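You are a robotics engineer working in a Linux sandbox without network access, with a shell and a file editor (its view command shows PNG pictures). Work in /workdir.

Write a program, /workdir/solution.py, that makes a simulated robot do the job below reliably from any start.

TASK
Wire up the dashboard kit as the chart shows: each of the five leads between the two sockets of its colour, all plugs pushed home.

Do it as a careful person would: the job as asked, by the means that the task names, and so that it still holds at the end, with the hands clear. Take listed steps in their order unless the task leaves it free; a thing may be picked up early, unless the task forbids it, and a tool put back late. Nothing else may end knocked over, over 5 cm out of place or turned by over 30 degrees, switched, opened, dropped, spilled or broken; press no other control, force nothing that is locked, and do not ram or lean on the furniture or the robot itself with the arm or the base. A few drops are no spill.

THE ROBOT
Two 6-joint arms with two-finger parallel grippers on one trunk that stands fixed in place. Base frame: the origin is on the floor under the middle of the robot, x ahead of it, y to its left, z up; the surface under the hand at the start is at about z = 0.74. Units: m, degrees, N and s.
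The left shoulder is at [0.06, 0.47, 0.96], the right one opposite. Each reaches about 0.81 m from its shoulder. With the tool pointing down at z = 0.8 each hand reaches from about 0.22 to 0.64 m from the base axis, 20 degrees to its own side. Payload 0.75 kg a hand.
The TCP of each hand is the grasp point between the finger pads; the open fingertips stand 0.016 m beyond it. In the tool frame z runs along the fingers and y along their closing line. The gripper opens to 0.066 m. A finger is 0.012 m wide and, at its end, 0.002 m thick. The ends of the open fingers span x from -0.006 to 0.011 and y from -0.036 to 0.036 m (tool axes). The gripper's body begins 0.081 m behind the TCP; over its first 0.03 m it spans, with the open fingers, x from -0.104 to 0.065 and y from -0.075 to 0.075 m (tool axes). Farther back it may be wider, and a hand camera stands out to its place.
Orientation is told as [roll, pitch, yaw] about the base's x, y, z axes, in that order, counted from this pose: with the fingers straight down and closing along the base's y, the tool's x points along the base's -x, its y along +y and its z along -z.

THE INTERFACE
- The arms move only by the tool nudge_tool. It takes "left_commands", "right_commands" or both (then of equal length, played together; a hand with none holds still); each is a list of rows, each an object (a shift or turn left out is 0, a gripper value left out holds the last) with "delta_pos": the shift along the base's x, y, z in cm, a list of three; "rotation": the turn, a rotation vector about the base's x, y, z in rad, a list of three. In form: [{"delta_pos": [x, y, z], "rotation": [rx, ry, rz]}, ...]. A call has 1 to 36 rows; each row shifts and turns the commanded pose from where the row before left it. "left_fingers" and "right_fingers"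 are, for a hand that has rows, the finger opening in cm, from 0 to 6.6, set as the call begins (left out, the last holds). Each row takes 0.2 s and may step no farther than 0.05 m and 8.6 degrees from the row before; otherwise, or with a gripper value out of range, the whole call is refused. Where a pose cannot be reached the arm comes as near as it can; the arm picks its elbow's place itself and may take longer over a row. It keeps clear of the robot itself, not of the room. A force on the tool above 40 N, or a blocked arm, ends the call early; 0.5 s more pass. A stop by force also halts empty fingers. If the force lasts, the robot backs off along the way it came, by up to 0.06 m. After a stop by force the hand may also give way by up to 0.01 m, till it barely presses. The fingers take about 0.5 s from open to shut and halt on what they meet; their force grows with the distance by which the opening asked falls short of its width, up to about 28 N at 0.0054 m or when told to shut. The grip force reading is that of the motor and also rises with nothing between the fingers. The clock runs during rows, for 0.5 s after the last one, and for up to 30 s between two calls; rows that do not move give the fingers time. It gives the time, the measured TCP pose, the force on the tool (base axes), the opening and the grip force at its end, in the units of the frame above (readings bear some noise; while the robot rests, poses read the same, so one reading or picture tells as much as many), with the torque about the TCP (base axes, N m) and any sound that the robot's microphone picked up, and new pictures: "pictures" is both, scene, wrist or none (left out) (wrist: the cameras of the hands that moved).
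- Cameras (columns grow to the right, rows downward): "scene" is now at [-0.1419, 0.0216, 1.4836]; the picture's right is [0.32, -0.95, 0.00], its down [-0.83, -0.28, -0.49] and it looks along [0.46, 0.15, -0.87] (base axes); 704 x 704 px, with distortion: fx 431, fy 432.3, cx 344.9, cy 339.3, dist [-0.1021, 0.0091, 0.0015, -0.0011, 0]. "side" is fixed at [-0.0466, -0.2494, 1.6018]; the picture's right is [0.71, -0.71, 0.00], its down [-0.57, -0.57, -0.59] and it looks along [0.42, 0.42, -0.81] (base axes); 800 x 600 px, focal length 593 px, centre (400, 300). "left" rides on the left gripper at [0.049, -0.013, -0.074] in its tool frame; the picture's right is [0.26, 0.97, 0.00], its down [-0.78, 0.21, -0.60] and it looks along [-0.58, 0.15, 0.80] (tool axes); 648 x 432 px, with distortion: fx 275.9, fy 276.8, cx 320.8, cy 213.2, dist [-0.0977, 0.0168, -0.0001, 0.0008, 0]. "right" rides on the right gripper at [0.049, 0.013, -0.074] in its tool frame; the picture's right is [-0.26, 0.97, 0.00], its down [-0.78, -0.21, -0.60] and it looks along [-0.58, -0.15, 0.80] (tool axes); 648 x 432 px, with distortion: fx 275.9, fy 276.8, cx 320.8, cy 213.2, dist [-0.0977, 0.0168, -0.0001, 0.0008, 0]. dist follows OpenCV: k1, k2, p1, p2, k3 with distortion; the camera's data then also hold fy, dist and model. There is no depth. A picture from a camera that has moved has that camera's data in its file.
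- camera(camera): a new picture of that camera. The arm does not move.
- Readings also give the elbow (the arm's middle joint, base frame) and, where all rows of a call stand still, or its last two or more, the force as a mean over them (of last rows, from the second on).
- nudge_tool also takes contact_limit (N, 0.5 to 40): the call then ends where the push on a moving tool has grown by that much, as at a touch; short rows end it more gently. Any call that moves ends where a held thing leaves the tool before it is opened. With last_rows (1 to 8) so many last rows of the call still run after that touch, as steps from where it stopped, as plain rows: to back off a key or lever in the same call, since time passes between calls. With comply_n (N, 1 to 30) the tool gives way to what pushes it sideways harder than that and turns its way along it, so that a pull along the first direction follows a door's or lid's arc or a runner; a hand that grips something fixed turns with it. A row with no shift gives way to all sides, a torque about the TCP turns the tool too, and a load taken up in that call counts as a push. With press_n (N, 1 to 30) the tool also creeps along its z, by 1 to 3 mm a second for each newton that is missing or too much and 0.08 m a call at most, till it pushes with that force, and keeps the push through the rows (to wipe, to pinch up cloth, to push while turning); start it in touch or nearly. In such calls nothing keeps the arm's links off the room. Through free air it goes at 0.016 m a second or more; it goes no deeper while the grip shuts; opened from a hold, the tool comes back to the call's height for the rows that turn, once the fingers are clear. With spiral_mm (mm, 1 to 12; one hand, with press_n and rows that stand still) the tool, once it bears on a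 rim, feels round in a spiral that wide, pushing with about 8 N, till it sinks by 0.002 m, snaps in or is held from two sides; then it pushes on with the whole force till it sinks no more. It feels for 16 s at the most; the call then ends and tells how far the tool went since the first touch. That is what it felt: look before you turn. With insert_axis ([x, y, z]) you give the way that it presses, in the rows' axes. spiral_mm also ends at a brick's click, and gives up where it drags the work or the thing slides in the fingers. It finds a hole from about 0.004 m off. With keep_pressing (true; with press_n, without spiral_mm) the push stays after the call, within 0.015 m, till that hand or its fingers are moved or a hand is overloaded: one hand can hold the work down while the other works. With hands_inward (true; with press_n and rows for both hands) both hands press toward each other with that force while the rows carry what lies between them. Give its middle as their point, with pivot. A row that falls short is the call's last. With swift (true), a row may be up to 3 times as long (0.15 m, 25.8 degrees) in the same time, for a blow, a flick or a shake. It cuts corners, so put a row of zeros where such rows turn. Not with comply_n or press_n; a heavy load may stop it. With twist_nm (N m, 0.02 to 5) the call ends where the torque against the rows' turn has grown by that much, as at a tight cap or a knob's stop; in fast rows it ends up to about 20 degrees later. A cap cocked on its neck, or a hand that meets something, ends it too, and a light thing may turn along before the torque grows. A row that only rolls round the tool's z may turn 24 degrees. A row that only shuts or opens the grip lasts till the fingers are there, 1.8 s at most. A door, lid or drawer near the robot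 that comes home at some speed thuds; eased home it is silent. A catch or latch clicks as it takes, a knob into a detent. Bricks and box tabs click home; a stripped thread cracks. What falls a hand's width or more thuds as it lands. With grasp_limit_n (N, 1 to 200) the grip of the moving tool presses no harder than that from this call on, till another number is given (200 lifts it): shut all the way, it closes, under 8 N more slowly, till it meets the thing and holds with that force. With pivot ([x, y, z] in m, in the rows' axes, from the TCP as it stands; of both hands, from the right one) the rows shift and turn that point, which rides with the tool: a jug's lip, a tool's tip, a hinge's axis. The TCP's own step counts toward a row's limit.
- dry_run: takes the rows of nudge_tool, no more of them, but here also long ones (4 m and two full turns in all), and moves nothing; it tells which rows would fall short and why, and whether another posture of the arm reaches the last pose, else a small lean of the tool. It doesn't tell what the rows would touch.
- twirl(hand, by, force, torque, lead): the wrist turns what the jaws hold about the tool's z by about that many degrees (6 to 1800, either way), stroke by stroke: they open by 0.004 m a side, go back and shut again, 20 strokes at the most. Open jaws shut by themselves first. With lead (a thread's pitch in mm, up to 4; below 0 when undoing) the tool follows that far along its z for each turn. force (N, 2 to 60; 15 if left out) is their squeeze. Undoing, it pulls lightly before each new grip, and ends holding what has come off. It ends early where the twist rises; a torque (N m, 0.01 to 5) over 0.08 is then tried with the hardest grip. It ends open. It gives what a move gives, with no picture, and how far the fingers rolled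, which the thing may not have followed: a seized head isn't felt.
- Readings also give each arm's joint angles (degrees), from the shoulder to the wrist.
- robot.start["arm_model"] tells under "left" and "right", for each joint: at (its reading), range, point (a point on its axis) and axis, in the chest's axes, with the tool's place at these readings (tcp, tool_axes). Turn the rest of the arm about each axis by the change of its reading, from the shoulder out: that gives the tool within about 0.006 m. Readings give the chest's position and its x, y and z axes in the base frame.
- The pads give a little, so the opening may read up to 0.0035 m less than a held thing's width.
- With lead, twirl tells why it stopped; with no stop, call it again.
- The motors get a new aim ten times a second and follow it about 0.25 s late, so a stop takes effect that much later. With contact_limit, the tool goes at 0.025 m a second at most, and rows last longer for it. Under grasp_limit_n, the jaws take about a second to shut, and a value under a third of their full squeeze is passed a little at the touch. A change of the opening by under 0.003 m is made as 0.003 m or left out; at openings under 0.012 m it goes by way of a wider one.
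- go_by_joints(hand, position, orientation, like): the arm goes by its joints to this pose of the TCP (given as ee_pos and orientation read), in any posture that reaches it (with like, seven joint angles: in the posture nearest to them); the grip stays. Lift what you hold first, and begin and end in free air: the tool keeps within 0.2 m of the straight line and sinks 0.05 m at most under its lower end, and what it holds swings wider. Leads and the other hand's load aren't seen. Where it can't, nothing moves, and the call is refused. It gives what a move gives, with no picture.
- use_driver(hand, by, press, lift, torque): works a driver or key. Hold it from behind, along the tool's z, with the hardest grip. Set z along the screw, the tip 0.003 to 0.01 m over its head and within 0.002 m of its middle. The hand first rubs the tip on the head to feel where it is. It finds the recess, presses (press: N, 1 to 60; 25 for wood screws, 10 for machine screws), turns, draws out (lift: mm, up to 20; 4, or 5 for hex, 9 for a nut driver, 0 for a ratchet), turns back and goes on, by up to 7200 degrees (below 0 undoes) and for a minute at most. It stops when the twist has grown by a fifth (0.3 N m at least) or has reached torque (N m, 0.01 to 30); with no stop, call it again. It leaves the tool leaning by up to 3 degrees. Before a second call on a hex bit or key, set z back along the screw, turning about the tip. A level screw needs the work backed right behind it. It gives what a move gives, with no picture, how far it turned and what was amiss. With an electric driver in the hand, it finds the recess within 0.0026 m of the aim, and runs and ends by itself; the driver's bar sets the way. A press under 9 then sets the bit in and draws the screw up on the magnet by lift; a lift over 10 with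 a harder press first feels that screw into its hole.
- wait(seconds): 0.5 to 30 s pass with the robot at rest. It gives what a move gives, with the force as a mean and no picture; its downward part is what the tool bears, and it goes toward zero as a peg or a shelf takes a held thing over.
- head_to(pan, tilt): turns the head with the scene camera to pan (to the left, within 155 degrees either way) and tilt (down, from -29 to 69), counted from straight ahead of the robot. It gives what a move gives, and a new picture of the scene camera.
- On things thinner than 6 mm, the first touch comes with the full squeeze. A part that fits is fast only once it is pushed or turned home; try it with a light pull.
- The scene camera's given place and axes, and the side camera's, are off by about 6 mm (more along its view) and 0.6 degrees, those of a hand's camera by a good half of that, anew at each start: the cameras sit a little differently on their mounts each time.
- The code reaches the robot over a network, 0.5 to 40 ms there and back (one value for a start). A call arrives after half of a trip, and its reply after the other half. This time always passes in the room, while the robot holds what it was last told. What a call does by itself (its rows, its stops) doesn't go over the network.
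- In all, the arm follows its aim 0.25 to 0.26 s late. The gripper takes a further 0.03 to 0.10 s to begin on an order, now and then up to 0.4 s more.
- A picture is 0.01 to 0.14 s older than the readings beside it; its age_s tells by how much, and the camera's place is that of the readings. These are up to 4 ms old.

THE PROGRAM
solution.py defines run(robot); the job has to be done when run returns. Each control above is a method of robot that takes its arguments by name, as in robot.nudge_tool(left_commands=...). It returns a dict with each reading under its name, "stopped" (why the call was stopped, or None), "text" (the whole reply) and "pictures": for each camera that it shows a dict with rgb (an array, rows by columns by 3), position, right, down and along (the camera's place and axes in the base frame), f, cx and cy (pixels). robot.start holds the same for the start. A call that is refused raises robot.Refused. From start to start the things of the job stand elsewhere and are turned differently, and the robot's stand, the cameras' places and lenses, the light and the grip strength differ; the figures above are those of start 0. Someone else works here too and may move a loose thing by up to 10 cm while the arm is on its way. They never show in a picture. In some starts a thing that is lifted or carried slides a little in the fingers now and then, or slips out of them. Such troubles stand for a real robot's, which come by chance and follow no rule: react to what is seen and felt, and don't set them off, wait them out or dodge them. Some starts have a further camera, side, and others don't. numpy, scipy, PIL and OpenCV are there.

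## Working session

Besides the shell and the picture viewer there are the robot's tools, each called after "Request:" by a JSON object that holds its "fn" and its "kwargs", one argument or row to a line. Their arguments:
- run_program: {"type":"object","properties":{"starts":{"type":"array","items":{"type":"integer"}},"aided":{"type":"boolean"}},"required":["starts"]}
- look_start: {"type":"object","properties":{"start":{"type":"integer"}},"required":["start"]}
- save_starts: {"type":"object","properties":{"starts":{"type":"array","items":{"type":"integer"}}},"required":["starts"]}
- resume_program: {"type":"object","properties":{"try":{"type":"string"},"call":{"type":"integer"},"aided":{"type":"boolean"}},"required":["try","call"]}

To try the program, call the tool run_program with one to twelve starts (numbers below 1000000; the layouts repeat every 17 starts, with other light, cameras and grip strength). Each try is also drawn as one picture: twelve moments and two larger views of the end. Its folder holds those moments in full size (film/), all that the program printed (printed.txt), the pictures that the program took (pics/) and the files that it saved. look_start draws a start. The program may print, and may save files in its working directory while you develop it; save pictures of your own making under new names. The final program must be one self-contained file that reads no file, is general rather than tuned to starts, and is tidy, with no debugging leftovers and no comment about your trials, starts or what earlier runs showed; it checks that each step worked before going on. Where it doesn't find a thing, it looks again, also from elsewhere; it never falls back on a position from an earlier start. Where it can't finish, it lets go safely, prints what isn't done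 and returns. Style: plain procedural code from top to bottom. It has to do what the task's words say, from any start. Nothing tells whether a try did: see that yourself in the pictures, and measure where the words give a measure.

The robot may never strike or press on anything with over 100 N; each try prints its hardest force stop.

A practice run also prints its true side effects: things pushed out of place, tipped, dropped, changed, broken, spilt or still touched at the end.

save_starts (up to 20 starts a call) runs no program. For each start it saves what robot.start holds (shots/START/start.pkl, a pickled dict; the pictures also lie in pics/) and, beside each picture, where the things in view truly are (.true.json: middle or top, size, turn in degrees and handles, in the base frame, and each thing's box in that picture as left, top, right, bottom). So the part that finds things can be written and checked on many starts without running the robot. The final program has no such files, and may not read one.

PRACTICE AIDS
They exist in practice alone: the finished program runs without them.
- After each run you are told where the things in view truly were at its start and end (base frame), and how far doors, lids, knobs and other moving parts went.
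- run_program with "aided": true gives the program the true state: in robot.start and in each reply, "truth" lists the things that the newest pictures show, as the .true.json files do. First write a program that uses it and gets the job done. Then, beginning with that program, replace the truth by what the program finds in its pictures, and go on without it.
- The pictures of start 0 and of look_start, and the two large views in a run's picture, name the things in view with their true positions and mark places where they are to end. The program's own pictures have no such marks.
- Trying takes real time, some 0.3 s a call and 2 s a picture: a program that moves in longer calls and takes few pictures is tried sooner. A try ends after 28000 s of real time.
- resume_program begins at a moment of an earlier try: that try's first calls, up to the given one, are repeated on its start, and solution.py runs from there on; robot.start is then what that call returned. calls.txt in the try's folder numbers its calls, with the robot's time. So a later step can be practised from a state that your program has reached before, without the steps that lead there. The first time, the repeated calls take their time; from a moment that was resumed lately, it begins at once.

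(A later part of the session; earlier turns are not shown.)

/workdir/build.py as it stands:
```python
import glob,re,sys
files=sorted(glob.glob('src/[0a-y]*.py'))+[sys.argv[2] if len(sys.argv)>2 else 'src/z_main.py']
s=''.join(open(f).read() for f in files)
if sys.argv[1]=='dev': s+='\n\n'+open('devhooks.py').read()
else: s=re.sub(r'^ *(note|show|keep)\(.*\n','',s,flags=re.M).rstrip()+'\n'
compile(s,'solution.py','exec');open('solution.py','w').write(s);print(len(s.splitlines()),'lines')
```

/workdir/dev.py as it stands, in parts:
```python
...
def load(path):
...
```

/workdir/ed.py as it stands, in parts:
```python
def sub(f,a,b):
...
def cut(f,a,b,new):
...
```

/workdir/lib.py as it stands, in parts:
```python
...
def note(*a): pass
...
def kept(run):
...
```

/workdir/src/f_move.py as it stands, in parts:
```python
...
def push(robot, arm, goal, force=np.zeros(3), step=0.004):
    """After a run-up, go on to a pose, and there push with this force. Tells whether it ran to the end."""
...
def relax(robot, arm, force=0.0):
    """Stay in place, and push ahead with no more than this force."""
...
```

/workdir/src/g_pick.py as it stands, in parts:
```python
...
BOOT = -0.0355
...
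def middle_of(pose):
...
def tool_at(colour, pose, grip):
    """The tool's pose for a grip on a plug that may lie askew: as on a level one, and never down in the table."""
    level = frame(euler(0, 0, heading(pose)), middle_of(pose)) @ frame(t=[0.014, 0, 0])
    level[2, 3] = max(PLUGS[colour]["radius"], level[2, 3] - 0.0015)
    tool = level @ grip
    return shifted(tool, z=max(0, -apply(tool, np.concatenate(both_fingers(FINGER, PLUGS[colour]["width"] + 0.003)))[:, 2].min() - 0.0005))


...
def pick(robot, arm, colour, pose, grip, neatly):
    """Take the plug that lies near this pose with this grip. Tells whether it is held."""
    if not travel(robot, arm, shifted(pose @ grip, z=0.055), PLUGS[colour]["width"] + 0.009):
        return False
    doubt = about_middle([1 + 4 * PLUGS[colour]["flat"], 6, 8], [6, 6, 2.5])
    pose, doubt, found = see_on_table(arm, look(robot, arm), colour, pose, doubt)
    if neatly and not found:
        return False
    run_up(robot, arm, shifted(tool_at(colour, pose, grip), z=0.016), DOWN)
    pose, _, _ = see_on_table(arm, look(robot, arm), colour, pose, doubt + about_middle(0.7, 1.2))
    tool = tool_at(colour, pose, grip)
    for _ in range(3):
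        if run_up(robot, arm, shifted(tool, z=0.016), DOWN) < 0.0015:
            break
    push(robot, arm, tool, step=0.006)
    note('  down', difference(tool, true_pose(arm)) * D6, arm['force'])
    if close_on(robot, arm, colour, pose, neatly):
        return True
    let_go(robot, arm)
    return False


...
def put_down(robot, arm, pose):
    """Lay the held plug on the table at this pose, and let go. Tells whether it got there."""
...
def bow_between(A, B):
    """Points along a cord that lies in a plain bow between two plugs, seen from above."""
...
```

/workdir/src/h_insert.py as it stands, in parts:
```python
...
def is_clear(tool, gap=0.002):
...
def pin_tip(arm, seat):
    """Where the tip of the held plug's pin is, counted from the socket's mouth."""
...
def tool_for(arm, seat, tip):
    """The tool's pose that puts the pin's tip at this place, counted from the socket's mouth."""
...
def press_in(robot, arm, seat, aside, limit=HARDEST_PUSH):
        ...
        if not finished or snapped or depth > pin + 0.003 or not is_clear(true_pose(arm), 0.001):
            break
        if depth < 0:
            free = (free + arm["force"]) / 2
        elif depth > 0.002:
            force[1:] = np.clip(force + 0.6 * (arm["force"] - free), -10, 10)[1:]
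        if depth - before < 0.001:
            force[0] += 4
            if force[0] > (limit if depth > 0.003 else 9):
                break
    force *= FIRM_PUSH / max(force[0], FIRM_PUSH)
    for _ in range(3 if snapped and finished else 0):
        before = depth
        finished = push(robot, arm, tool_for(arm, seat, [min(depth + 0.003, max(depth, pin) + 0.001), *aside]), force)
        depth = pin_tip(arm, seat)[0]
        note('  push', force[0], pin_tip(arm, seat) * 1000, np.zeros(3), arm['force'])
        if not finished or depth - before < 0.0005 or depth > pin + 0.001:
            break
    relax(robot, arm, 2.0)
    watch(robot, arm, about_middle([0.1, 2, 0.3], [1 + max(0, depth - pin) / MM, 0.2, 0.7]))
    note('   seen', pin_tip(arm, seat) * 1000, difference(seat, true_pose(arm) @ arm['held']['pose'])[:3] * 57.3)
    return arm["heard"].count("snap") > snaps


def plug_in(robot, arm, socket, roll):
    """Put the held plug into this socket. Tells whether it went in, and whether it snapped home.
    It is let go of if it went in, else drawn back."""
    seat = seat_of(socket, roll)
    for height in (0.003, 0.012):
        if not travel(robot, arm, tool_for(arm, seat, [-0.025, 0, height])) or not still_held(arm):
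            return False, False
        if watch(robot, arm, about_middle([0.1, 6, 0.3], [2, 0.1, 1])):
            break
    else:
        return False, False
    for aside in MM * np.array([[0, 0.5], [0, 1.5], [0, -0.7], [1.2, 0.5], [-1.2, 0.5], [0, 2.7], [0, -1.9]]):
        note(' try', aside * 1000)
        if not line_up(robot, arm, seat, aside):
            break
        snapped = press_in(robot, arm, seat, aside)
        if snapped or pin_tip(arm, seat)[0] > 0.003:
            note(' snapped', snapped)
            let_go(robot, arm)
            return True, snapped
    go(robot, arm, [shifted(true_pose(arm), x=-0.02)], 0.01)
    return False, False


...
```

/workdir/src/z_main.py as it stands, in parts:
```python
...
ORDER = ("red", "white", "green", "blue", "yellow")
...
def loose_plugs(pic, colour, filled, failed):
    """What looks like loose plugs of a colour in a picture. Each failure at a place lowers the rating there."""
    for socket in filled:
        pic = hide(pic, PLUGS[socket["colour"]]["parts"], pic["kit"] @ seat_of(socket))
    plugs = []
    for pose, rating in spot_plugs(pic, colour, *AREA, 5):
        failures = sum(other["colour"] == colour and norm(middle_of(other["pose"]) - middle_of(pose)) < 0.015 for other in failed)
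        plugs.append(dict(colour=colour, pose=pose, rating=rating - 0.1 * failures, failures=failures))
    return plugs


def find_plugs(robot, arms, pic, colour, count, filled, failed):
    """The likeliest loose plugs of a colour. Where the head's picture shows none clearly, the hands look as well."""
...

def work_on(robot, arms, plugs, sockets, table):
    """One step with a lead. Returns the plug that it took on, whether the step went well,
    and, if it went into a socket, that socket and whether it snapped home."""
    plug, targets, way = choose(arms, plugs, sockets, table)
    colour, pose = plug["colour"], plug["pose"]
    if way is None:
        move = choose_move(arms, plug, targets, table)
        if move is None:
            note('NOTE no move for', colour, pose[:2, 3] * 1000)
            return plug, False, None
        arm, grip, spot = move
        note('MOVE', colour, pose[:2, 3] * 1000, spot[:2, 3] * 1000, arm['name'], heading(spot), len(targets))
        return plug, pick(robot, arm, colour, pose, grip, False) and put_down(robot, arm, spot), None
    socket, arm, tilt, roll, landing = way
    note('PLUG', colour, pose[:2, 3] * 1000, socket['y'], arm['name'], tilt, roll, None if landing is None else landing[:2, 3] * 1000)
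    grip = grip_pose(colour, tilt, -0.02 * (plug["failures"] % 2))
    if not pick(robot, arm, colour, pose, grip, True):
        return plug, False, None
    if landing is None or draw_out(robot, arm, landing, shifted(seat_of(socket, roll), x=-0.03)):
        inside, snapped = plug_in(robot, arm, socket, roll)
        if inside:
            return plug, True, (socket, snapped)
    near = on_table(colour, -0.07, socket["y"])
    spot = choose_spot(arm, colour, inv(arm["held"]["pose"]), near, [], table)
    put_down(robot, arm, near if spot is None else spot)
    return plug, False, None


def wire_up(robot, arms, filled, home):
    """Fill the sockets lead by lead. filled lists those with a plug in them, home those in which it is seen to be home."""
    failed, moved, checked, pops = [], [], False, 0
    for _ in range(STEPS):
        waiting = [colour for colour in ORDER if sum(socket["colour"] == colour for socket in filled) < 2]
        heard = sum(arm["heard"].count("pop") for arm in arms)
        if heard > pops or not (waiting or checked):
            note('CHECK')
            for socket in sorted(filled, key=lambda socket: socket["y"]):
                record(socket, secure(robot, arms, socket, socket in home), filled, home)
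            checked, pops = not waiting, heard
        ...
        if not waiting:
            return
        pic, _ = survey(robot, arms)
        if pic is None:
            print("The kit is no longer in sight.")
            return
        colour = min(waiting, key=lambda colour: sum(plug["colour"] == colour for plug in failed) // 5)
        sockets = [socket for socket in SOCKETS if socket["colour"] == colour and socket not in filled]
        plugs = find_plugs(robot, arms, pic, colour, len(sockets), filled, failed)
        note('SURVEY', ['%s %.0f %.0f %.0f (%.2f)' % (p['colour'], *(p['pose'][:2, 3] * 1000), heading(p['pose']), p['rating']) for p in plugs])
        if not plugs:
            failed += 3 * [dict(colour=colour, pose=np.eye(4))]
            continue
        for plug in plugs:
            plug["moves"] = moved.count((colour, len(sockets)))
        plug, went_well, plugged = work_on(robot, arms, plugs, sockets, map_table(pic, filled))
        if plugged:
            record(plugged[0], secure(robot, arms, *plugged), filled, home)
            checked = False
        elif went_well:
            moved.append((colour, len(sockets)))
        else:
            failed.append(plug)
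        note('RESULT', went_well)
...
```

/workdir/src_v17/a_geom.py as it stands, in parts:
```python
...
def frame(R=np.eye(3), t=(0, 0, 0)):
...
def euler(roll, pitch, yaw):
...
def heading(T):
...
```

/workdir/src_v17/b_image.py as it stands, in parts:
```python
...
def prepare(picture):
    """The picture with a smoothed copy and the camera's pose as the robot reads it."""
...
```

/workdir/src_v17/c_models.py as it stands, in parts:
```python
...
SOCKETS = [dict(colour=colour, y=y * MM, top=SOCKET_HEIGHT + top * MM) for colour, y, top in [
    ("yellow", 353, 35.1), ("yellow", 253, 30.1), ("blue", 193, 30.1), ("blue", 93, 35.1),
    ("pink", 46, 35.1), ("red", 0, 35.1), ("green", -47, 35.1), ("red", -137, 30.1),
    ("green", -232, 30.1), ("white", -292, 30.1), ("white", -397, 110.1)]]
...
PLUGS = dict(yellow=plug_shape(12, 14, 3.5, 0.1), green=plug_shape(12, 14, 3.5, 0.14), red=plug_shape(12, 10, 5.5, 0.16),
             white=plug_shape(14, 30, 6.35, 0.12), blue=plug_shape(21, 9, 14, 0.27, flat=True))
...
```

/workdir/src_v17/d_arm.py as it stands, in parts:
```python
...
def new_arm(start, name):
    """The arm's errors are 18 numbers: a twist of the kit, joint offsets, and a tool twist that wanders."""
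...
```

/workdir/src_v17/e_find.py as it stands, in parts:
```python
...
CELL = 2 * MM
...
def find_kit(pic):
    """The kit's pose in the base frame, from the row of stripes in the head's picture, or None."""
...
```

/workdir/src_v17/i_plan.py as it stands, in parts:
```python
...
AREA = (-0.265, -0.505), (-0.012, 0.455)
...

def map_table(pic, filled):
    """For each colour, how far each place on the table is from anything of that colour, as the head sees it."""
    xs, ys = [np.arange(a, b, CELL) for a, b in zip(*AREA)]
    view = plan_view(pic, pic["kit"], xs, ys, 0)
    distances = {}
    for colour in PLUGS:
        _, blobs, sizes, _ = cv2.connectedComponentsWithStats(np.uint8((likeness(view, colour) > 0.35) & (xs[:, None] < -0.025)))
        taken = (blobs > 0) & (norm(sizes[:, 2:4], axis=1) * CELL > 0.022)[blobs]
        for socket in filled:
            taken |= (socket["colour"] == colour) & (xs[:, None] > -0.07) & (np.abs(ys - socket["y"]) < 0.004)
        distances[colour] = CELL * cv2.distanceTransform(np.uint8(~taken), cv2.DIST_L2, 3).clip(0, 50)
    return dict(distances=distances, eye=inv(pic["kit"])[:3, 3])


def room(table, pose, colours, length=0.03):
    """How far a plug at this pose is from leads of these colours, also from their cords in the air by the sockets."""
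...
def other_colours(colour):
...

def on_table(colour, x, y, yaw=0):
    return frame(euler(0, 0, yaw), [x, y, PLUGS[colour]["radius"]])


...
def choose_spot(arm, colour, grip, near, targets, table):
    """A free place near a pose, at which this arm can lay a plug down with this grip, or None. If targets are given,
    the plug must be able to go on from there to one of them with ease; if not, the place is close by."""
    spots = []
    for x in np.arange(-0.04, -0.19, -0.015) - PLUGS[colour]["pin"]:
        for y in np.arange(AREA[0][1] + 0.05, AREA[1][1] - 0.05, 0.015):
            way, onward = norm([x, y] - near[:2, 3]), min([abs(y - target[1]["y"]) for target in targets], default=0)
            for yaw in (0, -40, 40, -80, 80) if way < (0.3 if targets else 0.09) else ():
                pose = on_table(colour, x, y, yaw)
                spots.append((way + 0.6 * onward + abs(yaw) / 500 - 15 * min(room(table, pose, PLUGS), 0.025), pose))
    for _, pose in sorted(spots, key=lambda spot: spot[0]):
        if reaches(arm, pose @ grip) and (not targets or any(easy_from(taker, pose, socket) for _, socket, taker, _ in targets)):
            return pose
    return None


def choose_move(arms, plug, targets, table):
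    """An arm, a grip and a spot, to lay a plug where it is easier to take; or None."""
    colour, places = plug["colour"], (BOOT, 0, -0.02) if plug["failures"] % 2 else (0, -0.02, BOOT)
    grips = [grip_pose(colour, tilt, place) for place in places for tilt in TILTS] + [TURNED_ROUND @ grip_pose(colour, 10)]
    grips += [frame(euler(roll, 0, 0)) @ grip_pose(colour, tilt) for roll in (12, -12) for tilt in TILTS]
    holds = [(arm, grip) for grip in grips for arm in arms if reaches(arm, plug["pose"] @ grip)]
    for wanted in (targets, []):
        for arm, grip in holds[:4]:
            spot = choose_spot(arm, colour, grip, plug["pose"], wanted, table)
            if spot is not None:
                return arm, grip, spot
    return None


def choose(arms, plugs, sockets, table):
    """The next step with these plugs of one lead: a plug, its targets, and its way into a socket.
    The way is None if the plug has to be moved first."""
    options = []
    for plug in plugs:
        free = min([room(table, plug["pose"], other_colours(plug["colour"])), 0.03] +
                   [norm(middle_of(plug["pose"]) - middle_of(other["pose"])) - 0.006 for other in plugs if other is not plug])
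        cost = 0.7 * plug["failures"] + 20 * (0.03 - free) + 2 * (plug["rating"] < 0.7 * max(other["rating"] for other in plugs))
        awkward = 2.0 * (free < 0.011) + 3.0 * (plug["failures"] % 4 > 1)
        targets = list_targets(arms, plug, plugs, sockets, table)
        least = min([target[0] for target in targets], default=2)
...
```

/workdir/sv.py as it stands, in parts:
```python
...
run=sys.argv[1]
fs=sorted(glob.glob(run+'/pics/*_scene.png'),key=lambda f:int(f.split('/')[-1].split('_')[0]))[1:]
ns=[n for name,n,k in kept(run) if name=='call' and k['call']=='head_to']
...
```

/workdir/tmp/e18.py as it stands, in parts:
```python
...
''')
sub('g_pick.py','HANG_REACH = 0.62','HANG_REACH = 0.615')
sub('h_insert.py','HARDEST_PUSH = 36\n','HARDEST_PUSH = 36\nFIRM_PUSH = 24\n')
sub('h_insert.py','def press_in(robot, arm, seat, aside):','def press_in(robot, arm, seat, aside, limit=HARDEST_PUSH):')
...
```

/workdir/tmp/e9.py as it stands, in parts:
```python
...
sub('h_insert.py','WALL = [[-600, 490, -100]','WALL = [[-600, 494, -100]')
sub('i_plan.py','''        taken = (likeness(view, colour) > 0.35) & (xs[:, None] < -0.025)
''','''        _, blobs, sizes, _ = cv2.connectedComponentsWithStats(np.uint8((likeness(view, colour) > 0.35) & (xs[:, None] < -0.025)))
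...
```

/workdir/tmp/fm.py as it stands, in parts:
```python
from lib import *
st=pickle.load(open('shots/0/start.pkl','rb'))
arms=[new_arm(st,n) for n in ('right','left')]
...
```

View /workdir/tmp/k.png

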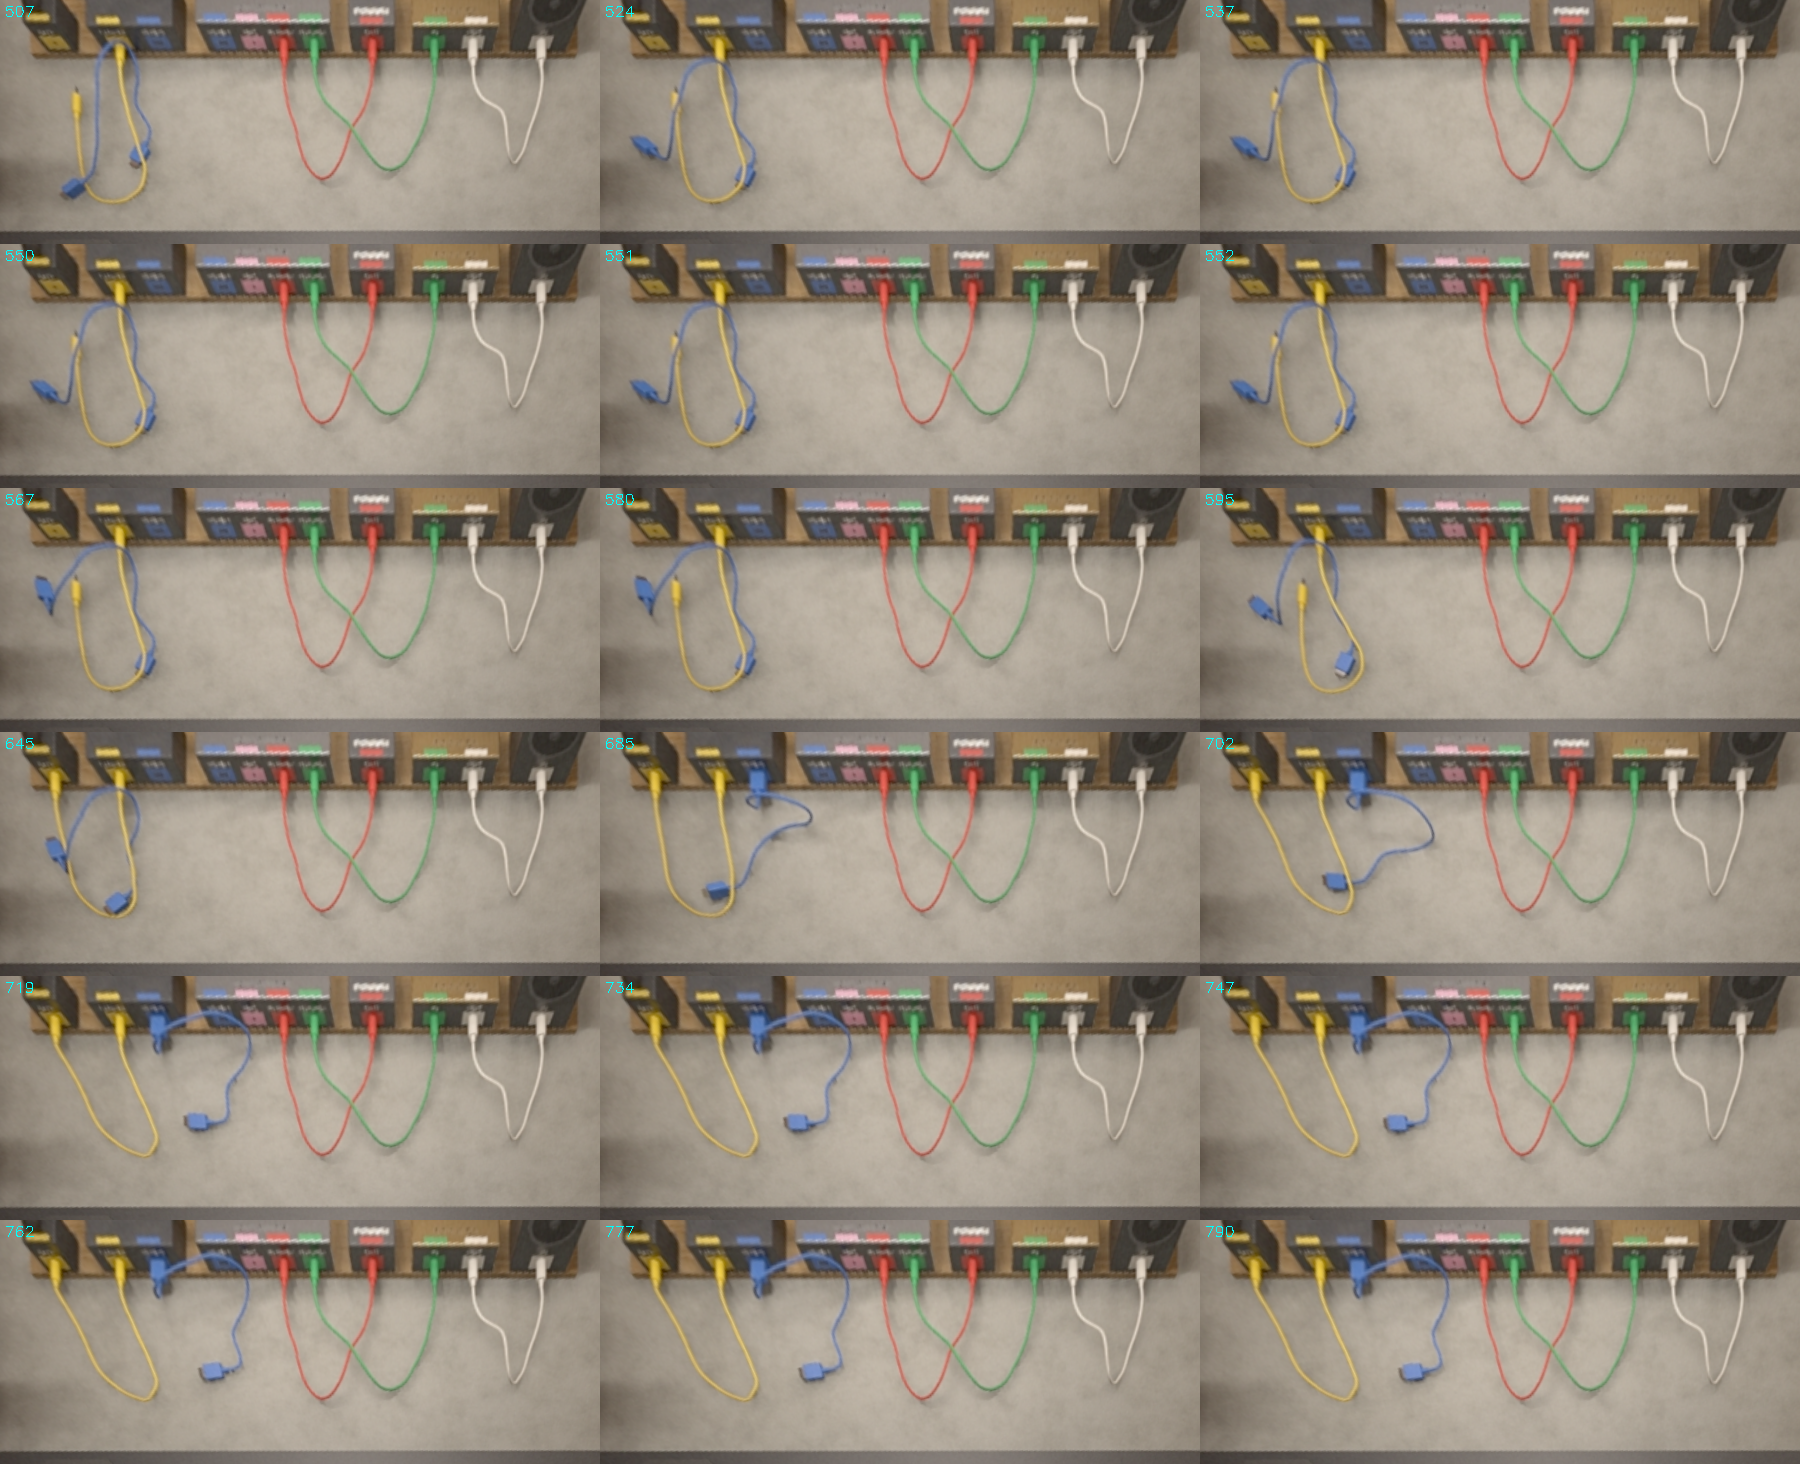

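```bash
cd /workdir && f(){ awk -v a=$2 -v b=$3 '$1>=a && $1<=b' runs/019_start$1/out.txt | grep -E "push|seen|STOP|snap|lined|in socket|no way|closed|held" | cut -c1-100; echo; }; f 301 215 250; f 303 415 432; f 305 303 322; f 300 292 306;  f 301 384 392
```

```text
216   held 0.57 [ 0.   0.3 -0.  -0.2  0.  -0.1]
216   lined [-5.2 -0.9 -2.1] [ 0.1  0.1 -0.1]
219   held 0.52 [ 0.  -0.2  0.   0.  -0.   0.1]
219   lined [-3.7  0.7 -0.3] [ 0.2 -0.2 -0.1]
222   held 0.54 [ 0.   0.  -0.  -0.1 -0.   0.1]
222   lined [-4.  -0.4  1.6] [0.1 0.1 0.3]
225   held 0.54 [ 0.   0.5  0.1 -0.1  0.  -0.2]
225   lined [-3.9 -0.8 -0.4] [ 0.   0.5 -0.2]
228   held 0.53 [-0.1  0.9  0.2 -0.1  0.1 -0.4]
228   lined [-4.2  0.2  0.2] [-0.1  0.7  0.2]
229   push 0.0 [-2.   0.9 -0.5] [-0.1  0.5  0.3] [-6.   4.8  0.8] [0. 0.]
230   push 0.0 [1.1 0.6 0.5] [-0.2  0.3  0.3] [-6.3  3.8  1.1] [0. 0.]
231   push 0.0 [ 3.6 -0.3 -1. ] [-0.1  0.4  0.2] [-8.3  6.5  1.7] [0. 0.]
232   push 0.0 [ 4.3 -0.1 -0.8] [-0.1  0.6  0.2] [-11.    5.8   2. ] [0.9 0.5]
233   push 4.0 [ 4.8 -0.1 -0.6] [0.  0.5 0. ] [-11.    4.2   0.4] [1.4 1.3]
234   push 8.0 [ 5.8 -0.1 -0.8] [0.  0.4 0. ] [-13.9   5.2   0.3] [1. 1.]
235   push 8.0 [ 7.7  0.1 -0.8] [-0.1  0.3  0.2] [-11.8   5.7  -0.8] [1.1 0.7]
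236   push 8.0 [ 8.4  0.  -1. ] [-0.   0.2  0.1] [-13.8   4.6   2.4] [ 1.6 -0.2]
237   push 12.0 [ 9.6  0.1 -0.9] [0.1 0.5 0.1] [-19.4   6.3   1.3] [1.4 0.7]
238   push 12.0 [ 9.8  0.  -0.9] [0.1 0.6 0. ] [-22.4   6.7   2.3] [2.2 1. ]
239   push 16.0 [10.1  0.1 -0.9] [0.  0.5 0.2] [-22.3   5.4   2.2] [3.2 1.9]
240   push 20.0 [11.   0.2 -1. ] [0.2 0.5 0.4] [-28.    7.9   0.2] [3.5 2.8]
241   push 24.0 [13.2  0.1 -0.7] [0.1 0.2 0.3] [-23.5   0.9   0. ] [5.3 2.4]
242   push 24.0 [15.1  0.4 -0.4] [-0.   0.1  0.3] [-28.1   7.3   0.2] [2.9 1.9]
243   push 24.0 [16.7  0.2 -0.2] [0.  0.1 0.3] [-26.2   3.2   0.7] [4.3 1.6]
244   push 24.0 [20.1  0.2  0. ] [-0.1 -0.1  0.3] [-25.5   5.2  -0.3] [3.2 1.5]
246   held 0.59 [ 0.1 -0.3  0.1 -9.5 -0.1  0.1]
246    seen [10.1 -0.3  0.8] [-0.  -0.3  0.3]
246  snapped False
250   in socket 0.72 green -0.047 [ 0.  -0.4  0.4 -3.2 -0.3  0. ]

415   push 0.0 [-0.2  0.9 -0.1] [0.1 0.6 0.1] [-7.9  0.5  2.3] [0. 0.]
416   push 4.0 [ 1.   0.7 -0.1] [0.1 0.7 0.1] [-11.   -0.1   4.3] [0. 0.]
417   push 4.0 [ 1.7  0.5 -0.4] [-0.   0.7  0.1] [-13.4   1.2   5.6] [0. 0.]
418   push 8.0 [ 2.6  0.4 -0.4] [-0.1  0.7  0.1] [-17.    1.1   3.5] [0. 0.]
420   held 0.55 [-0.1 -1.2 -0.3  0.2 -0.1  0.3]
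420    seen [ 3.1 -0.   0.1] [-0.2 -0.4 -0.4]
420  snapped False
424   in socket 0.72 blue 0.193 [ 0.  -0.3 -0.1 -5.7 -0.1 -0. ]
432   closed 0.0055 [  0.    0.3   0.  -22.6   0.   -1.4]

303   held 0.66 [-0.  -0.3 -0.1 -0.1 -0.   0.2]
303   lined [-5.1  0.6 -0.9] [-0.1 -0.1 -0.2]
306   held 0.64 [-0.   0.  -0.  -0.1 -0.   0.1]
306   lined [-3.9  0.4  0.3] [0.4 0.1 0.1]
307   push 0.0 [-0.9  0.6 -0.8] [0.  0.3 0.1] [-5.9  2.4  1.4] [0. 0.]
308   push 0.0 [ 0.9 -0.2 -0.6] [-0.1  0.3  0.2] [-9.4  2.9  4.4] [0. 0.]
309   push 0.0 [ 1.9 -0.6 -0.6] [-0.1  0.4  0.1] [-11.2   4.7   5.5] [0. 0.]
310   push 4.0 [ 2.1 -0.5 -0.5] [-0.1  0.5 -0. ] [-15.9   5.    4.3] [0. 0.]
311   push 8.0 [ 3.  -0.2 -0.5] [0.  0.5 0.1] [-13.7   0.1   1.2] [1.4 1.6]
313   held 0.62 [-0.1 -0.1 -0.1 -0.1 -0.1  0.2]
313    seen [ 3.  -0.5 -0.3] [-0.1  0.3  0. ]
313  snapped False
317   in socket 0.70 blue 0.093 [ 0.   0.8 -6.4 -6.1  0.6 -0. ]

292   push 0.0 [ 1.9  0.5 -0.3] [ 0.  -0.  -0.2] [-10.2  -9.7   2.3] [0. 0.]
293   push 0.0 [ 2.   0.5 -0.4] [-0.2  0.3 -0.3] [-12.5 -13.    4. ] [0. 0.]
294   push 4.0 [ 2.2  0.5 -0. ] [-0.2  0.7 -0.1] [-10.   -8.4   4.2] [0. 0.]
295   push 8.0 [ 5.2 -0.   0.8] [-0.2  0.2 -0.2] [-8.  -4.4  1.4] [0.8 2. ]
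296   push 8.0 [ 7.  -0.2  0.6] [ 0.1  0.3 -0.4] [-15.8 -15.1   1.3] [4.  2.3]
297   push 8.0 [ 7.9 -0.2  0.6] [ 0.1  0.3 -0.2] [-17.2 -12.5   1.3] [0.8 2.6]
298   push 12.0 [ 8.4 -0.2  0.5] [ 0.   0.4 -0. ] [-24.3 -15.9   2.1] [-0.8  2.9]
299   push 16.0 [ 8.7 -0.3  0.2] [-0.3  0.5 -0.1] [-29.1 -14.6   2.9] [-4.5  3.6]
300   push 20.0 [ 9.1 -0.7  0.2] [-0.3  0.5 -0.3] [-24.9  -4.2  -0.1] [-7.4  4.9]
301   push 24.0 [ 9.9 -0.5  0.3] [-0.3  0.4 -0.3] [-21.8  -2.6  -0.3] [-4.1  4.3]
302   push 28.0 [13.4 -0.7  0.7] [-0.3 -0.   0.1] [-30.9 -13.3  -1.9] [0.2 3.6]
303 TEXT heard: snap
303   push 28.0 [20.5 -0.8  1.6] [-0.  -0.6  0.2] [-26.9 -10.4  -3.4] [-1.9  1.9]
304 STOP stopped in row 3 (right hand): the force on the tool passed its limit at 40 N (the readings
304   push 24.0 [20.8  0.1  1.3] [0. 0. 0.] [4.9 7.7 4.8]
306   held 0.58 [ 0.1  0.4 -0.2 -7.4  0.2 -0.6]
306    seen [13.3  0.3  0.6] [ 0.  -0.2 -0.1]
306  snapped True

384   closed 0.0197 [ 0.  -0.2  0.  -0.9  0.   2.1]
386   held 0.68 [ 0.3 -8.9 -0.3 -0.   0.   0.6]
386   no way to go in like that [ -0.5 168.7  -0.3 -26.3  -0.1 -19.7]
```

```bash
cd /workdir && cp -r src src_v19 && cat tmp/tp.py && cat src/a_geom.py | sed -n 1,61p
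```

```text
from lib import *
exec(open('src/z_main.py').read())
for s in map(int,sys.argv[1:]):
    st=pickle.load(open(f'shots/{s}/start.pkl','rb'))
    arms=[new_arm(st,n) for n in ('right','left')]
    pic=prepare(dev.load(glob.glob(f'shots/{s}/pics/*scene.png')[0][:-4]));k=find_kit(pic)
    for a in arms: a['base']=inv(frame(t=[0.498,0.2,0.74]))
    table=map_table(pic,[]);out=[];t0=time.time()
    for colour in ORDER:
        socks=[x for x in SOCKETS if x['colour']==colour]
        plugs=loose_plugs(pic,colour,[],[])[:2]
        for p in plugs:p['failures']=0;p['moves']=0
        for step in range(6):
            if not socks: break
            plug,targets,way=choose(arms,plugs,socks,table)
            if way is None:
                m=choose_move(arms,plug,targets,table)
                if m is None: out.append('NOMOVE');break
                out.append('%s(%.0f)>%s%.0f,%.0f,%.0f%s'%(colour[0],plug['pose'][1,3]*1000,m[0]['name'][0].upper(),*(m[2][:2,3]*1000),heading(m[2]),'' if targets else 'F'));plug['pose']=m[2];plug['moves']+=1
            else:
                so,arm,tilt,roll,landing=way
                out.append('%s%d%s%d'%(colour[0],so['y']*1000,arm['name'][0].upper(),tilt)+('' if landing is None else '[%.0f,%.0f]'%tuple(landing[:2,3]*1000)))
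                socks=[x for x in socks if x is not so];plugs=[p for p in plugs if p is not plug]
                if landing is not None: plugs[0]['pose']=landing
        table['distances'][colour]=table['distances'][colour]*0+.1
    print(s,' '.join(out),'%.0fs'%(time.time()-t0))
# ---------------------------------------------------------------- geometry

def frame(R=np.eye(3), t=(0, 0, 0)):
    T = np.eye(4)
    T[:3, :3], T[:3, 3] = R, t
    return T


def apply(T, X):
    return np.asarray(X, float) @ T[:3, :3].T + T[:3, 3]


def skew(v):
    return np.array([[0, -v[2], v[1]], [v[2], 0, -v[0]], [-v[1], v[0], 0]])


def turn(rotvec):
    return Rotation.from_rotvec(rotvec).as_matrix()


def rotvec(R):
    return Rotation.from_matrix(R).as_rotvec()


def euler(roll, pitch, yaw):
    return Rotation.from_euler("xyz", [roll, pitch, yaw], degrees=True).as_matrix()


def screw_factor(w):
    a, K = max(norm(w), 1e-4), skew(w)
    return np.eye(3) + (1 - np.cos(a)) / a ** 2 * K + (a - np.sin(a)) / a ** 3 * K @ K


def twist_to_frame(x):
    """A twist is (rotation vector, shift)."""
    return frame(turn(x[:3]), screw_factor(x[:3]) @ x[3:])


def frame_to_twist(T):
    w = rotvec(T[:3, :3])
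    return np.r_[w, np.linalg.solve(screw_factor(w), T[:3, 3])]


def adjoint(T):
    R = T[:3, :3]
    return np.block([[R, np.zeros((3, 3))], [skew(T[:3, 3]) @ R, R]])


def spread(degrees, millimetres):
    """Covariance of a twist from its standard deviations."""
    return np.diag(np.r_[np.radians(degrees) * np.ones(3), MM * np.ones(3) * millimetres] ** 2)


def heading(T):
    return np.degrees(np.arctan2(T[1, 0], T[0, 0]))


def wrap(degrees):
    return (degrees + 180) % 360 - 180
```

```bash
cd /workdir && cat > tmp/e20.py <<'E'
from ed import *
# square grip on a flat plug
sub('g_pick.py','''    """The tool's pose for a grip on a plug that may lie askew: as on a level one, and never down in the table."""
    level = frame(euler(0, 0, heading(pose)), middle_of(pose)) @ frame(t=[0.014, 0, 0])
''','''    """The tool's pose for a grip on a plug that may lie askew: as on a level one, but square to the sides of
    a flat one, and never down in the table."""
    roll = np.degrees(np.arcsin(pose[2, 1])) * PLUGS[colour]["flat"]
    level = frame(euler(roll, 0, heading(pose)), middle_of(pose)) @ frame(t=[0.014, 0, 0])
''')
sub('g_pick.py','''    if neatly and not found:
''','''    if (neatly and not found) or not is_clear(tool_at(colour, pose, grip), -0.005):
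''')
# depth at which the pin counts as in
sub('h_insert.py','(limit if depth > 0.003 else 9)','(limit if depth > min(0.003, 0.2 * pin) else 9)')
sub('h_insert.py','if snapped or pin_tip(arm, seat)[0] > 0.003:','if snapped or pin_tip(arm, seat)[0] > 0.004:')
cut('h_insert.py','    for _ in range(3 if snapped and finished else 0):','    relax(robot, arm, 2.0)','''    for _ in range(3 if snapped else 0):
        if not finished or depth > pin + 0.0015:
            break
        before = depth
        finished = push(robot, arm, tool_for(arm, seat, [min(depth + 0.003, max(depth, pin) + 0.001), *aside]), force)
        depth = pin_tip(arm, seat)[0]
        note('  push', force[0], pin_tip(arm, seat) * 1000, np.zeros(3), arm['force'])
        if depth - before < 0.0005:
            break
''')
# planning
sub('i_plan.py','''        distances[colour] = CELL * cv2.distanceTransform(np.uint8(~taken), cv2.DIST_L2, 3).clip(0, 50)
    return dict(distances=distances, eye=inv(pic["kit"])[:3, 3])
''','''        distances[colour] = distances_from(taken)
    return dict(distances=distances, eye=inv(pic["kit"])[:3, 3])


def with_coming_cord(table, sockets):
    """The table's map with one more layer: a band along which the cord between these two sockets will lie."""
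    band = np.zeros(table["distances"][sockets[0]["colour"]].shape, np.uint8)
    cells = (bow_between(*map(seat_of, sockets)) - AREA[0]) / CELL
    cv2.polylines(band, [np.int32(cells[:, ::-1])], False, 1, 10)
    return dict(table, distances=dict(table["distances"], coming=distances_from(band > 0)))
''')
sub('i_plan.py','def map_table(pic, filled):','''def distances_from(taken):
    return CELL * cv2.distanceTransform(np.uint8(~taken), cv2.DIST_L2, 3).clip(0, 50)


def map_table(pic, filled):''')
sub('i_plan.py','min(room(table, pose, PLUGS), 0.025)','min(room(table, pose, table["distances"]), 0.025)')
sub('i_plan.py','''    colour, places = plug["colour"], (BOOT, 0, -0.02) if plug["failures"] % 2 else (0, -0.02, BOOT)
''','''    colour, places = plug["colour"], (0, -0.02, BOOT)
    if (plug["failures"] + plug["moves"] * is_covered(table, plug)) % 2:
        places = (BOOT, 0, -0.02)
''')
sub('i_plan.py','def on_table(','''def is_covered(table, plug):
    """Whether another lead's cord may lie on this plug, so that the fingers would lift it along."""
    return room(table, plug["pose"], other_colours(plug["colour"])) < 0.004


def on_table(''')
sub('i_plan.py','awkward = 2.0 * (free < 0.011) + 3.0 * (plug["failures"] % 4 > 1)','awkward = 2.0 * (free < 0.011) + 2.0 * is_covered(table, plug) + 3.0 * (plug["failures"] % 4 > 1)')
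sub('z_main.py','rating=rating - 0.1 * failures, failures=failures))','rating=rating - 0.1 * failures, failures=failures, moves=0))')
cut('z_main.py','def work_on(','    socket, arm, tilt, roll, landing = way','''def move_plug(robot, arms, plug, targets, table):
    """Lay a plug at a better place. Tells whether that went well."""
    move = choose_move(arms, plug, targets, table)
    if move is None:
        note('NOTE no move for', plug["colour"], plug["pose"][:2, 3] * 1000)
        return False
    arm, grip, spot = move
    note('MOVE', plug["colour"], plug["pose"][:2, 3] * 1000, spot[:2, 3] * 1000, arm['name'], heading(spot), len(targets))
    return pick(robot, arm, plug["colour"], plug["pose"], grip, False) and put_down(robot, arm, spot)


def plug_in_the_way(pic, table, colours, filled):
    """A plug of a loose lead whose plugs would all end up under the coming cord, or None."""
    for colour in colours:
        plugs = [plug for plug in loose_plugs(pic, colour, filled, [])[:2] if plug["rating"] > 0.75]
        if plugs and all(room(table, plug["pose"], ["coming"]) < 0.01 for plug in plugs):
            return max(plugs, key=lambda plug: room(table, plug["pose"], other_colours(colour)))
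    return None


def work_on(robot, arms, plugs, sockets, table):
    """One step with a lead. Returns the plug that it took on, whether the step went well,
    and, if it went into a socket, that socket and whether it snapped home."""
    plug, targets, way = choose(arms, plugs, sockets, table)
    colour, pose = plug["colour"], plug["pose"]
    if way is None:
        return plug, move_plug(robot, arms, plug, targets, table), None
''')
sub('z_main.py','failed, moved, checked, pops = [], [], False, 0','failed, moved, cleared, checked, pops = [], [], [], False, 0')
sub('z_main.py','''        plugs = find_plugs(robot, arms, pic, colour, len(sockets), filled, failed)
''','''        table = map_table(pic, filled)
        if len(sockets) == 2 and cleared.count(colour) < 2:
            planned = with_coming_cord(table, sockets)
            plug = plug_in_the_way(pic, planned, [other for other in waiting if other != colour], filled)
            if plug:
                note('NOTE make way for', colour)
                move_plug(robot, arms, plug, [], planned)
                note('RESULT', True)
                cleared.append(colour)
                continue
        plugs = find_plugs(robot, arms, pic, colour, len(sockets), filled, failed)
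''')
sub('z_main.py','work_on(robot, arms, plugs, sockets, map_table(pic, filled))','work_on(robot, arms, plugs, sockets, table)')
E
PYTHONPATH=. python tmp/e20.py && python build.py dev && cat lib.py | head -20 && cat > tmp/way.py <<'E'
from lib import *
exec(open('src/z_main.py').read())
ims=[]
for run in sys.argv[1:]:
    fs=sorted(glob.glob(run+'/pics/*_scene.png'),key=lambda f:int(f.split('/')[-1].split('_')[0]))[1:]
    ns=[n for name,n,k in kept(run) if name=='call' and k['call']=='head_to']
    at=dict(zip(ns,fs)); filled=[]; seen=set(); out=[]
    st=pickle.load(open('shots/0/start.pkl','rb')); arms=[new_arm(st,n) for n in ('right','left')]
    for a in arms: a['base']=inv(frame(t=[0.498,0.2,0.74]))
    for l in open(run+'/out.txt'):
        w=l.split()
        if len(w)>2 and w[1]=='SURVEY' and int(w[0]) in at:
            colour=w[2].strip("['")
            if colour in seen or colour not in ORDER: continue
            seen.add(colour); later=ORDER[ORDER.index(colour)+1:]
            filled=[s for s in SOCKETS if s['colour'] in ORDER[:ORDER.index(colour)]]
            pic=prepare(dev.load(at[int(w[0])][:-4]));find_kit(pic)
            t=with_coming_cord(map_table(pic,filled),[s for s in SOCKETS if s['colour']==colour])
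            p=plug_in_the_way(pic,t,later,filled)
            if p:
                m=choose_move(arms,p,[],t)
                out.append('%s: %s %s -> %s'%(colour,p['colour'],(p['pose'][:2,3]*1000).round(),None if m is None else ((m[2][:2,3]*1000).round(),heading(m[2]),m[0]['name'])))
    print(run[-8:],out,flush=True)
E
./py tmp/way.py runs/019* runs/017*
```

```text
1445 lines
import glob,pickle,json,sys,time,os
import dev,viz
exec(compile(''.join(open(f).read() for f in sorted(glob.glob('/workdir/src/[0a-y]*.py'))),'all','exec'))
np.set_printoptions(precision=2,suppress=True,linewidth=200)
D6=np.array([57.3,57.3,57.3,1e3,1e3,1e3])
def replies(run,h):
    L=pickle.load(open(run+'/log.pkl','rb'))
    L=[x[1] if isinstance(x,tuple) else x for x in L]
    fs=sorted(glob.glob(f'{run}/pics/*_{h}.png'));out=[];k=0
    for r in L:
        if h+'_ee_pos' not in r: continue
        f=None
        if h in r.get('pictures',{}): f=fs[k][:-4];k+=1
        out.append((r,f))
    return out
def getpic(p):
    pic=prepare(dev.load(p['file']));pic.update(p);hide_fingers(pic,p['mount'],p['gap']);return pic
def outl(pic):
    e=cv2.morphologyEx((pic['hidden']>.5).astype(np.uint8),cv2.MORPH_GRADIENT,np.ones((2,2)));return np.argwhere(e)[::3,::-1].astype(float)
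def truth_plugs(d):
start300 ["blue: yellow [-45. 113.] -> (array([-84., 145.]), np.float64(0.0), 'left')"]
start301 []
start302 ["blue: yellow [-38. 122.] -> (array([-84., 145.]), np.float64(0.0), 'left')"]
start303 ["blue: yellow [-67.  85.] -> (array([-69.,  40.]), np.float64(0.0), 'left')"]
start304 ["blue: yellow [-79.  95.] -> (array([-54., 130.]), np.float64(0.0), 'left')"]
start305 []
start306 ["blue: yellow [-34. 100.] -> (array([-54., 130.]), np.float64(0.0), 'left')"]
start307 []
start308 []
start309 []
start310 []
start311 ["blue: yellow [-123.   83.] -> (array([-129.,   40.]), np.float64(0.0), 'left')"]
start108 []
start210 []
start213 ["blue: yellow [-103.   77.] -> (array([-99.,  40.]), np.float64(0.0), 'left')"]
start215 ["blue: yellow [-45. 113.] -> (array([-84., 145.]), np.float64(0.0), 'left')"]
start229 ["blue: yellow [-103.   77.] -> (array([-99.,  40.]), np.float64(0.0), 'left')"]
start242 []
```

```bash
cd /workdir && ls runs | tr '\n' ' '; ls tmp | tr '\n' ' '; tail -30 runs/016*/solution.py | head -60; grep -n "" runs/019_start304/calls.txt | sed -n '716,722p' | cut -c1-150
```

```text
002_start5 003_start0 003_start11 003_start5 004_start11 005_start11 006_start11 007_start0 008_start1 008_start11 009_start1 009_start11 009_start16 010_start0 010_start2 010_start5 010_start8 011_start10 011_start8 012_start10 012_start5 013_start102 013_start103 013_start104 013_start105 013_start106 013_start108 017_start108 017_start210 017_start213 017_start215 017_start229 017_start242 018_start201 018_start210 018_start242 019_start300 019_start301 019_start302 019_start303 019_start304 019_start305 019_start306 019_start307 019_start308 019_start309 019_start310 019_start311 V.pkl a.png a.txt an2.py b.png b.txt ba.pkl bias.py calls.py cross.py e1.py e18.py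 e2.py e20.py e3.py e4.py e5.py e6.py e7.py e8.py e9.py ev.py fm.py force_hook.py hand.py hang.py k.png k0.png k10.png k2.png k5.png k8.png k_right.png k_scene.png kitview.py lay.py m0.png m1.png m1.py m2.png pics.pkl sheet.py tp.py tq.py w1.py way.py 716:716 1037.3 s nudge_tool
717:717 1038.6 s nudge_tool
718:718 1041.0 s nudge_tool
719:719 1042.0 s head_to
720:720 1046.9 s nudge_tool
721:721 1046.9 s camera
722:722 1048.3 s nudge_tooltail: cannot open 'runs/016*/solution.py' for reading: No such file or directory
```

```bash
cd /workdir && cat > tmp/mkresume.py <<'E'
import pickle,sys
st=pickle.load(open('shots/0/start.pkl','rb'))
import json
am=json.loads(json.dumps(st['arm_model'],default=lambda x:x.tolist()))
open('solution.py','a').write('''

_new_arm = new_arm
def new_arm(start, name):
    if 'arm_model' not in start: start = dict(start, arm_model=%r)
    return _new_arm(start, name)
_wire = wire_up
def wire_up(robot, arms, filled, home):
    for s in SOCKETS:
        if s['colour'] != 'pink' and round(s['y']*1000) not in %r:
            filled.append(s); home.append(s)
    _wire(robot, arms, filled, home)
''' % (am,[int(x) for x in sys.argv[1:]]))
E
python build.py dev && python tmp/mkresume.py 93
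```

```text
1445 lines
```

Request:
{"fn": "resume_program", "kwargs": {
  "try": "019_start304",
  "call": 718
}}

```text
start 304: the program ran to its end; ended at 1126 s after 67 calls; force stops 1, the hardest at 40 N; side effects: none; picture: runs/020_start304/film.png
truly, at the start (base frame, m): yellow patch lead middle [0.292, 0.362, 0.743]; yellow lead plug middle [0.416, 0.395, 0.746], turned -96.0 degrees; yellow lead plug middle [0.403, 0.296, 0.746], turned -105.0 degrees; blue patch lead middle [0.277, 0.483, 0.743]; blue lead plug middle [0.377, 0.561, 0.746], turned -75.0 degrees; blue lead plug middle [0.403, 0.464, 0.746], turned -75.0 degrees; green patch lead middle [0.309, 0.329, 0.744]; green lead plug middle [0.433, 0.355, 0.746], turned -98.0 degrees; green lead plug middle [0.418, 0.256, 0.746], turned -103.0 degrees; red patch lead middle [0.322, -0.177, 0.743]; red lead plug middle [0.443, -0.139, 0.746], turned -96.0 degrees; red lead plug middle [0.433, -0.239, 0.746], turned -96.0 degrees; white patch lead middle [0.325, 0.007, 0.743]; white lead plug middle [0.446, 0.044, 0.747], turned -96.0 degrees; white lead plug middle [0.435, -0.056, 0.747], turned -96.0 degrees
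truly, at the end (base frame, m): yellow patch lead middle [0.375, 0.469, 0.758]; yellow lead plug middle [0.486, 0.552, 0.772], turned -89.0 degrees; yellow lead plug middle [0.486, 0.453, 0.772], turned -89.0 degrees; blue patch lead middle [0.48, 0.357, 0.828]; blue lead plug middle [0.482, 0.395, 0.773], turned -95.0 degrees; blue lead plug middle [0.483, 0.293, 0.773], turned 89.0 degrees; green patch lead middle [0.377, 0.053, 0.767]; green lead plug middle [0.486, -0.032, 0.772], turned 90.0 degrees; green lead plug middle [0.486, 0.153, 0.772], turned -90.0 degrees; red patch lead middle [0.371, 0.135, 0.766]; red lead plug middle [0.484, 0.063, 0.772], turned -91.0 degrees; red lead plug middle [0.484, 0.2, 0.772], turned 91.0 degrees; white patch lead middle [0.383, -0.151, 0.771]; white lead plug middle [0.494, -0.197, 0.772], turned 90.0 degrees; white lead plug middle [0.494, -0.092, 0.772], turned -90.0 degrees
All five leads are plugged in.
```

```bash
cd /workdir && cut -c1-120 runs/020_start304/out.txt | grep -E "SURVEY|PLUG|MOVE|closed|push|STOP|snap|seen|in socket|on table"; ls runs/020_start304/film
```

```text
 12 SURVEY ['blue -143 159 90 (1.34)']
 12 PLUG blue [-143.  159.] 0.093 left 20 0 None
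 14   on table 0.73 [-18.9   2.4  -2.5  -3.5   0.8   0. ] 6.45194017751092
 17   on table 0.75 [-1.7 -0.7 -0.2 -0.1 -0.6  1.6] 7.998486971315049
 23   closed 0.0197 [ 0.  -1.   0.  -1.7  0.   9. ]
 29   push 0.0 [-1.3  0.3  0.6] [0.  0.1 0. ] [-5.   2.3  2. ] [0. 0.]
 30   push 0.0 [ 1.2 -0.4  0.4] [0.  0.1 0.1] [-7.4  2.1  3.2] [0. 0.]
 31   push 0.0 [ 2.6 -0.1  0.6] [ 0.1  0.2 -0. ] [-9.6  2.5  4.8] [0. 0.]
 32   push 0.0 [ 3.2 -0.1  0.4] [ 0.3  0.4 -0. ] [-11.2   3.9   3.8] [0.1 2. ]
 33   push 4.0 [ 3.7 -0.   0.5] [0.2 0.3 0.1] [-10.1   0.5   1.9] [1.  3.5]
 34   push 8.0 [5.1 0.1 0.9] [ 0.3 -0.   0.3] [-14.1   1.6   0.9] [-0.1  3.8]
 35   push 8.0 [5.4 0.  0.9] [ 0.2 -0.   0.2] [-16.1   4.2   3.4] [-0.5  3.5]
 36 TEXT heard: snap
 36   push 12.0 [ 8.  -0.1  1.2] [ 0.2 -0.1  0. ] [-13.8   1.7  -0.8] [0.6 4.7]
 37   push 12.0 [ 9.1 -0.1  0.8] [0. 0. 0.] [-21.4   5.2   2.9]
 38   push 12.0 [ 9.2 -0.1  0.8] [0. 0. 0.] [-23.2   4.4   3.1]
 40    seen [ 8.2 -0.5  0.4] [ 0.2  2.1 -0. ]
 40  snapped True
 44   in socket 0.63 blue 0.093 [ 0.   1.1 -0.5 -0.1 -0.4  0. ]
 47   in socket 0.52 white -0.397 [-0.   0.2 -0.2 -0.5 -0.3  0.1]
 49   in socket 0.53 white -0.292 [ 0.   0.3 -0.1 -0.4  0.1  0. ]
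 51   in socket 0.64 green -0.232 [ 0.   0.2  0.7 -0.1 -0.2  0. ]
 54   in socket 0.67 red -0.137 [ 0.   0.4 -0.9 -0.2  0.   0. ]
 56   in socket 0.67 green -0.047 [ 0.  -0.2  0.4  0.1 -0.1 -0. ]
 58   in socket 0.56 red 0.0 [ 0.   0.5  0.8 -0.6 -0.1 -0. ]
 60   in socket 0.67 blue 0.093 [-0.   0.9 -0.5 -0.2 -0.4 -0. ]
 62   in socket 0.71 blue 0.193 [ 0.  -0.1  0.3 -0.7 -0.5 -0. ]
 64   in socket 0.59 yellow 0.253 [-0.   0.1  1.4 -0.4 -0.2  0. ]
 65 STOP stopped in row 4 (left hand): the arm was blocked; the commanded pose is now the measured one
 66   in socket 0.72 yellow 0.353 [ 0.  -0.5  1.8 -0.3 -0.3 -0. ]
00_0s.png
01_39s.png
02_81s.png
03_143s.png
04_209s.png
05_296s.png
06_417s.png
07_573s.png
08_750s.png
09_923s.png
10_1042s.png
11_1126s.png
```

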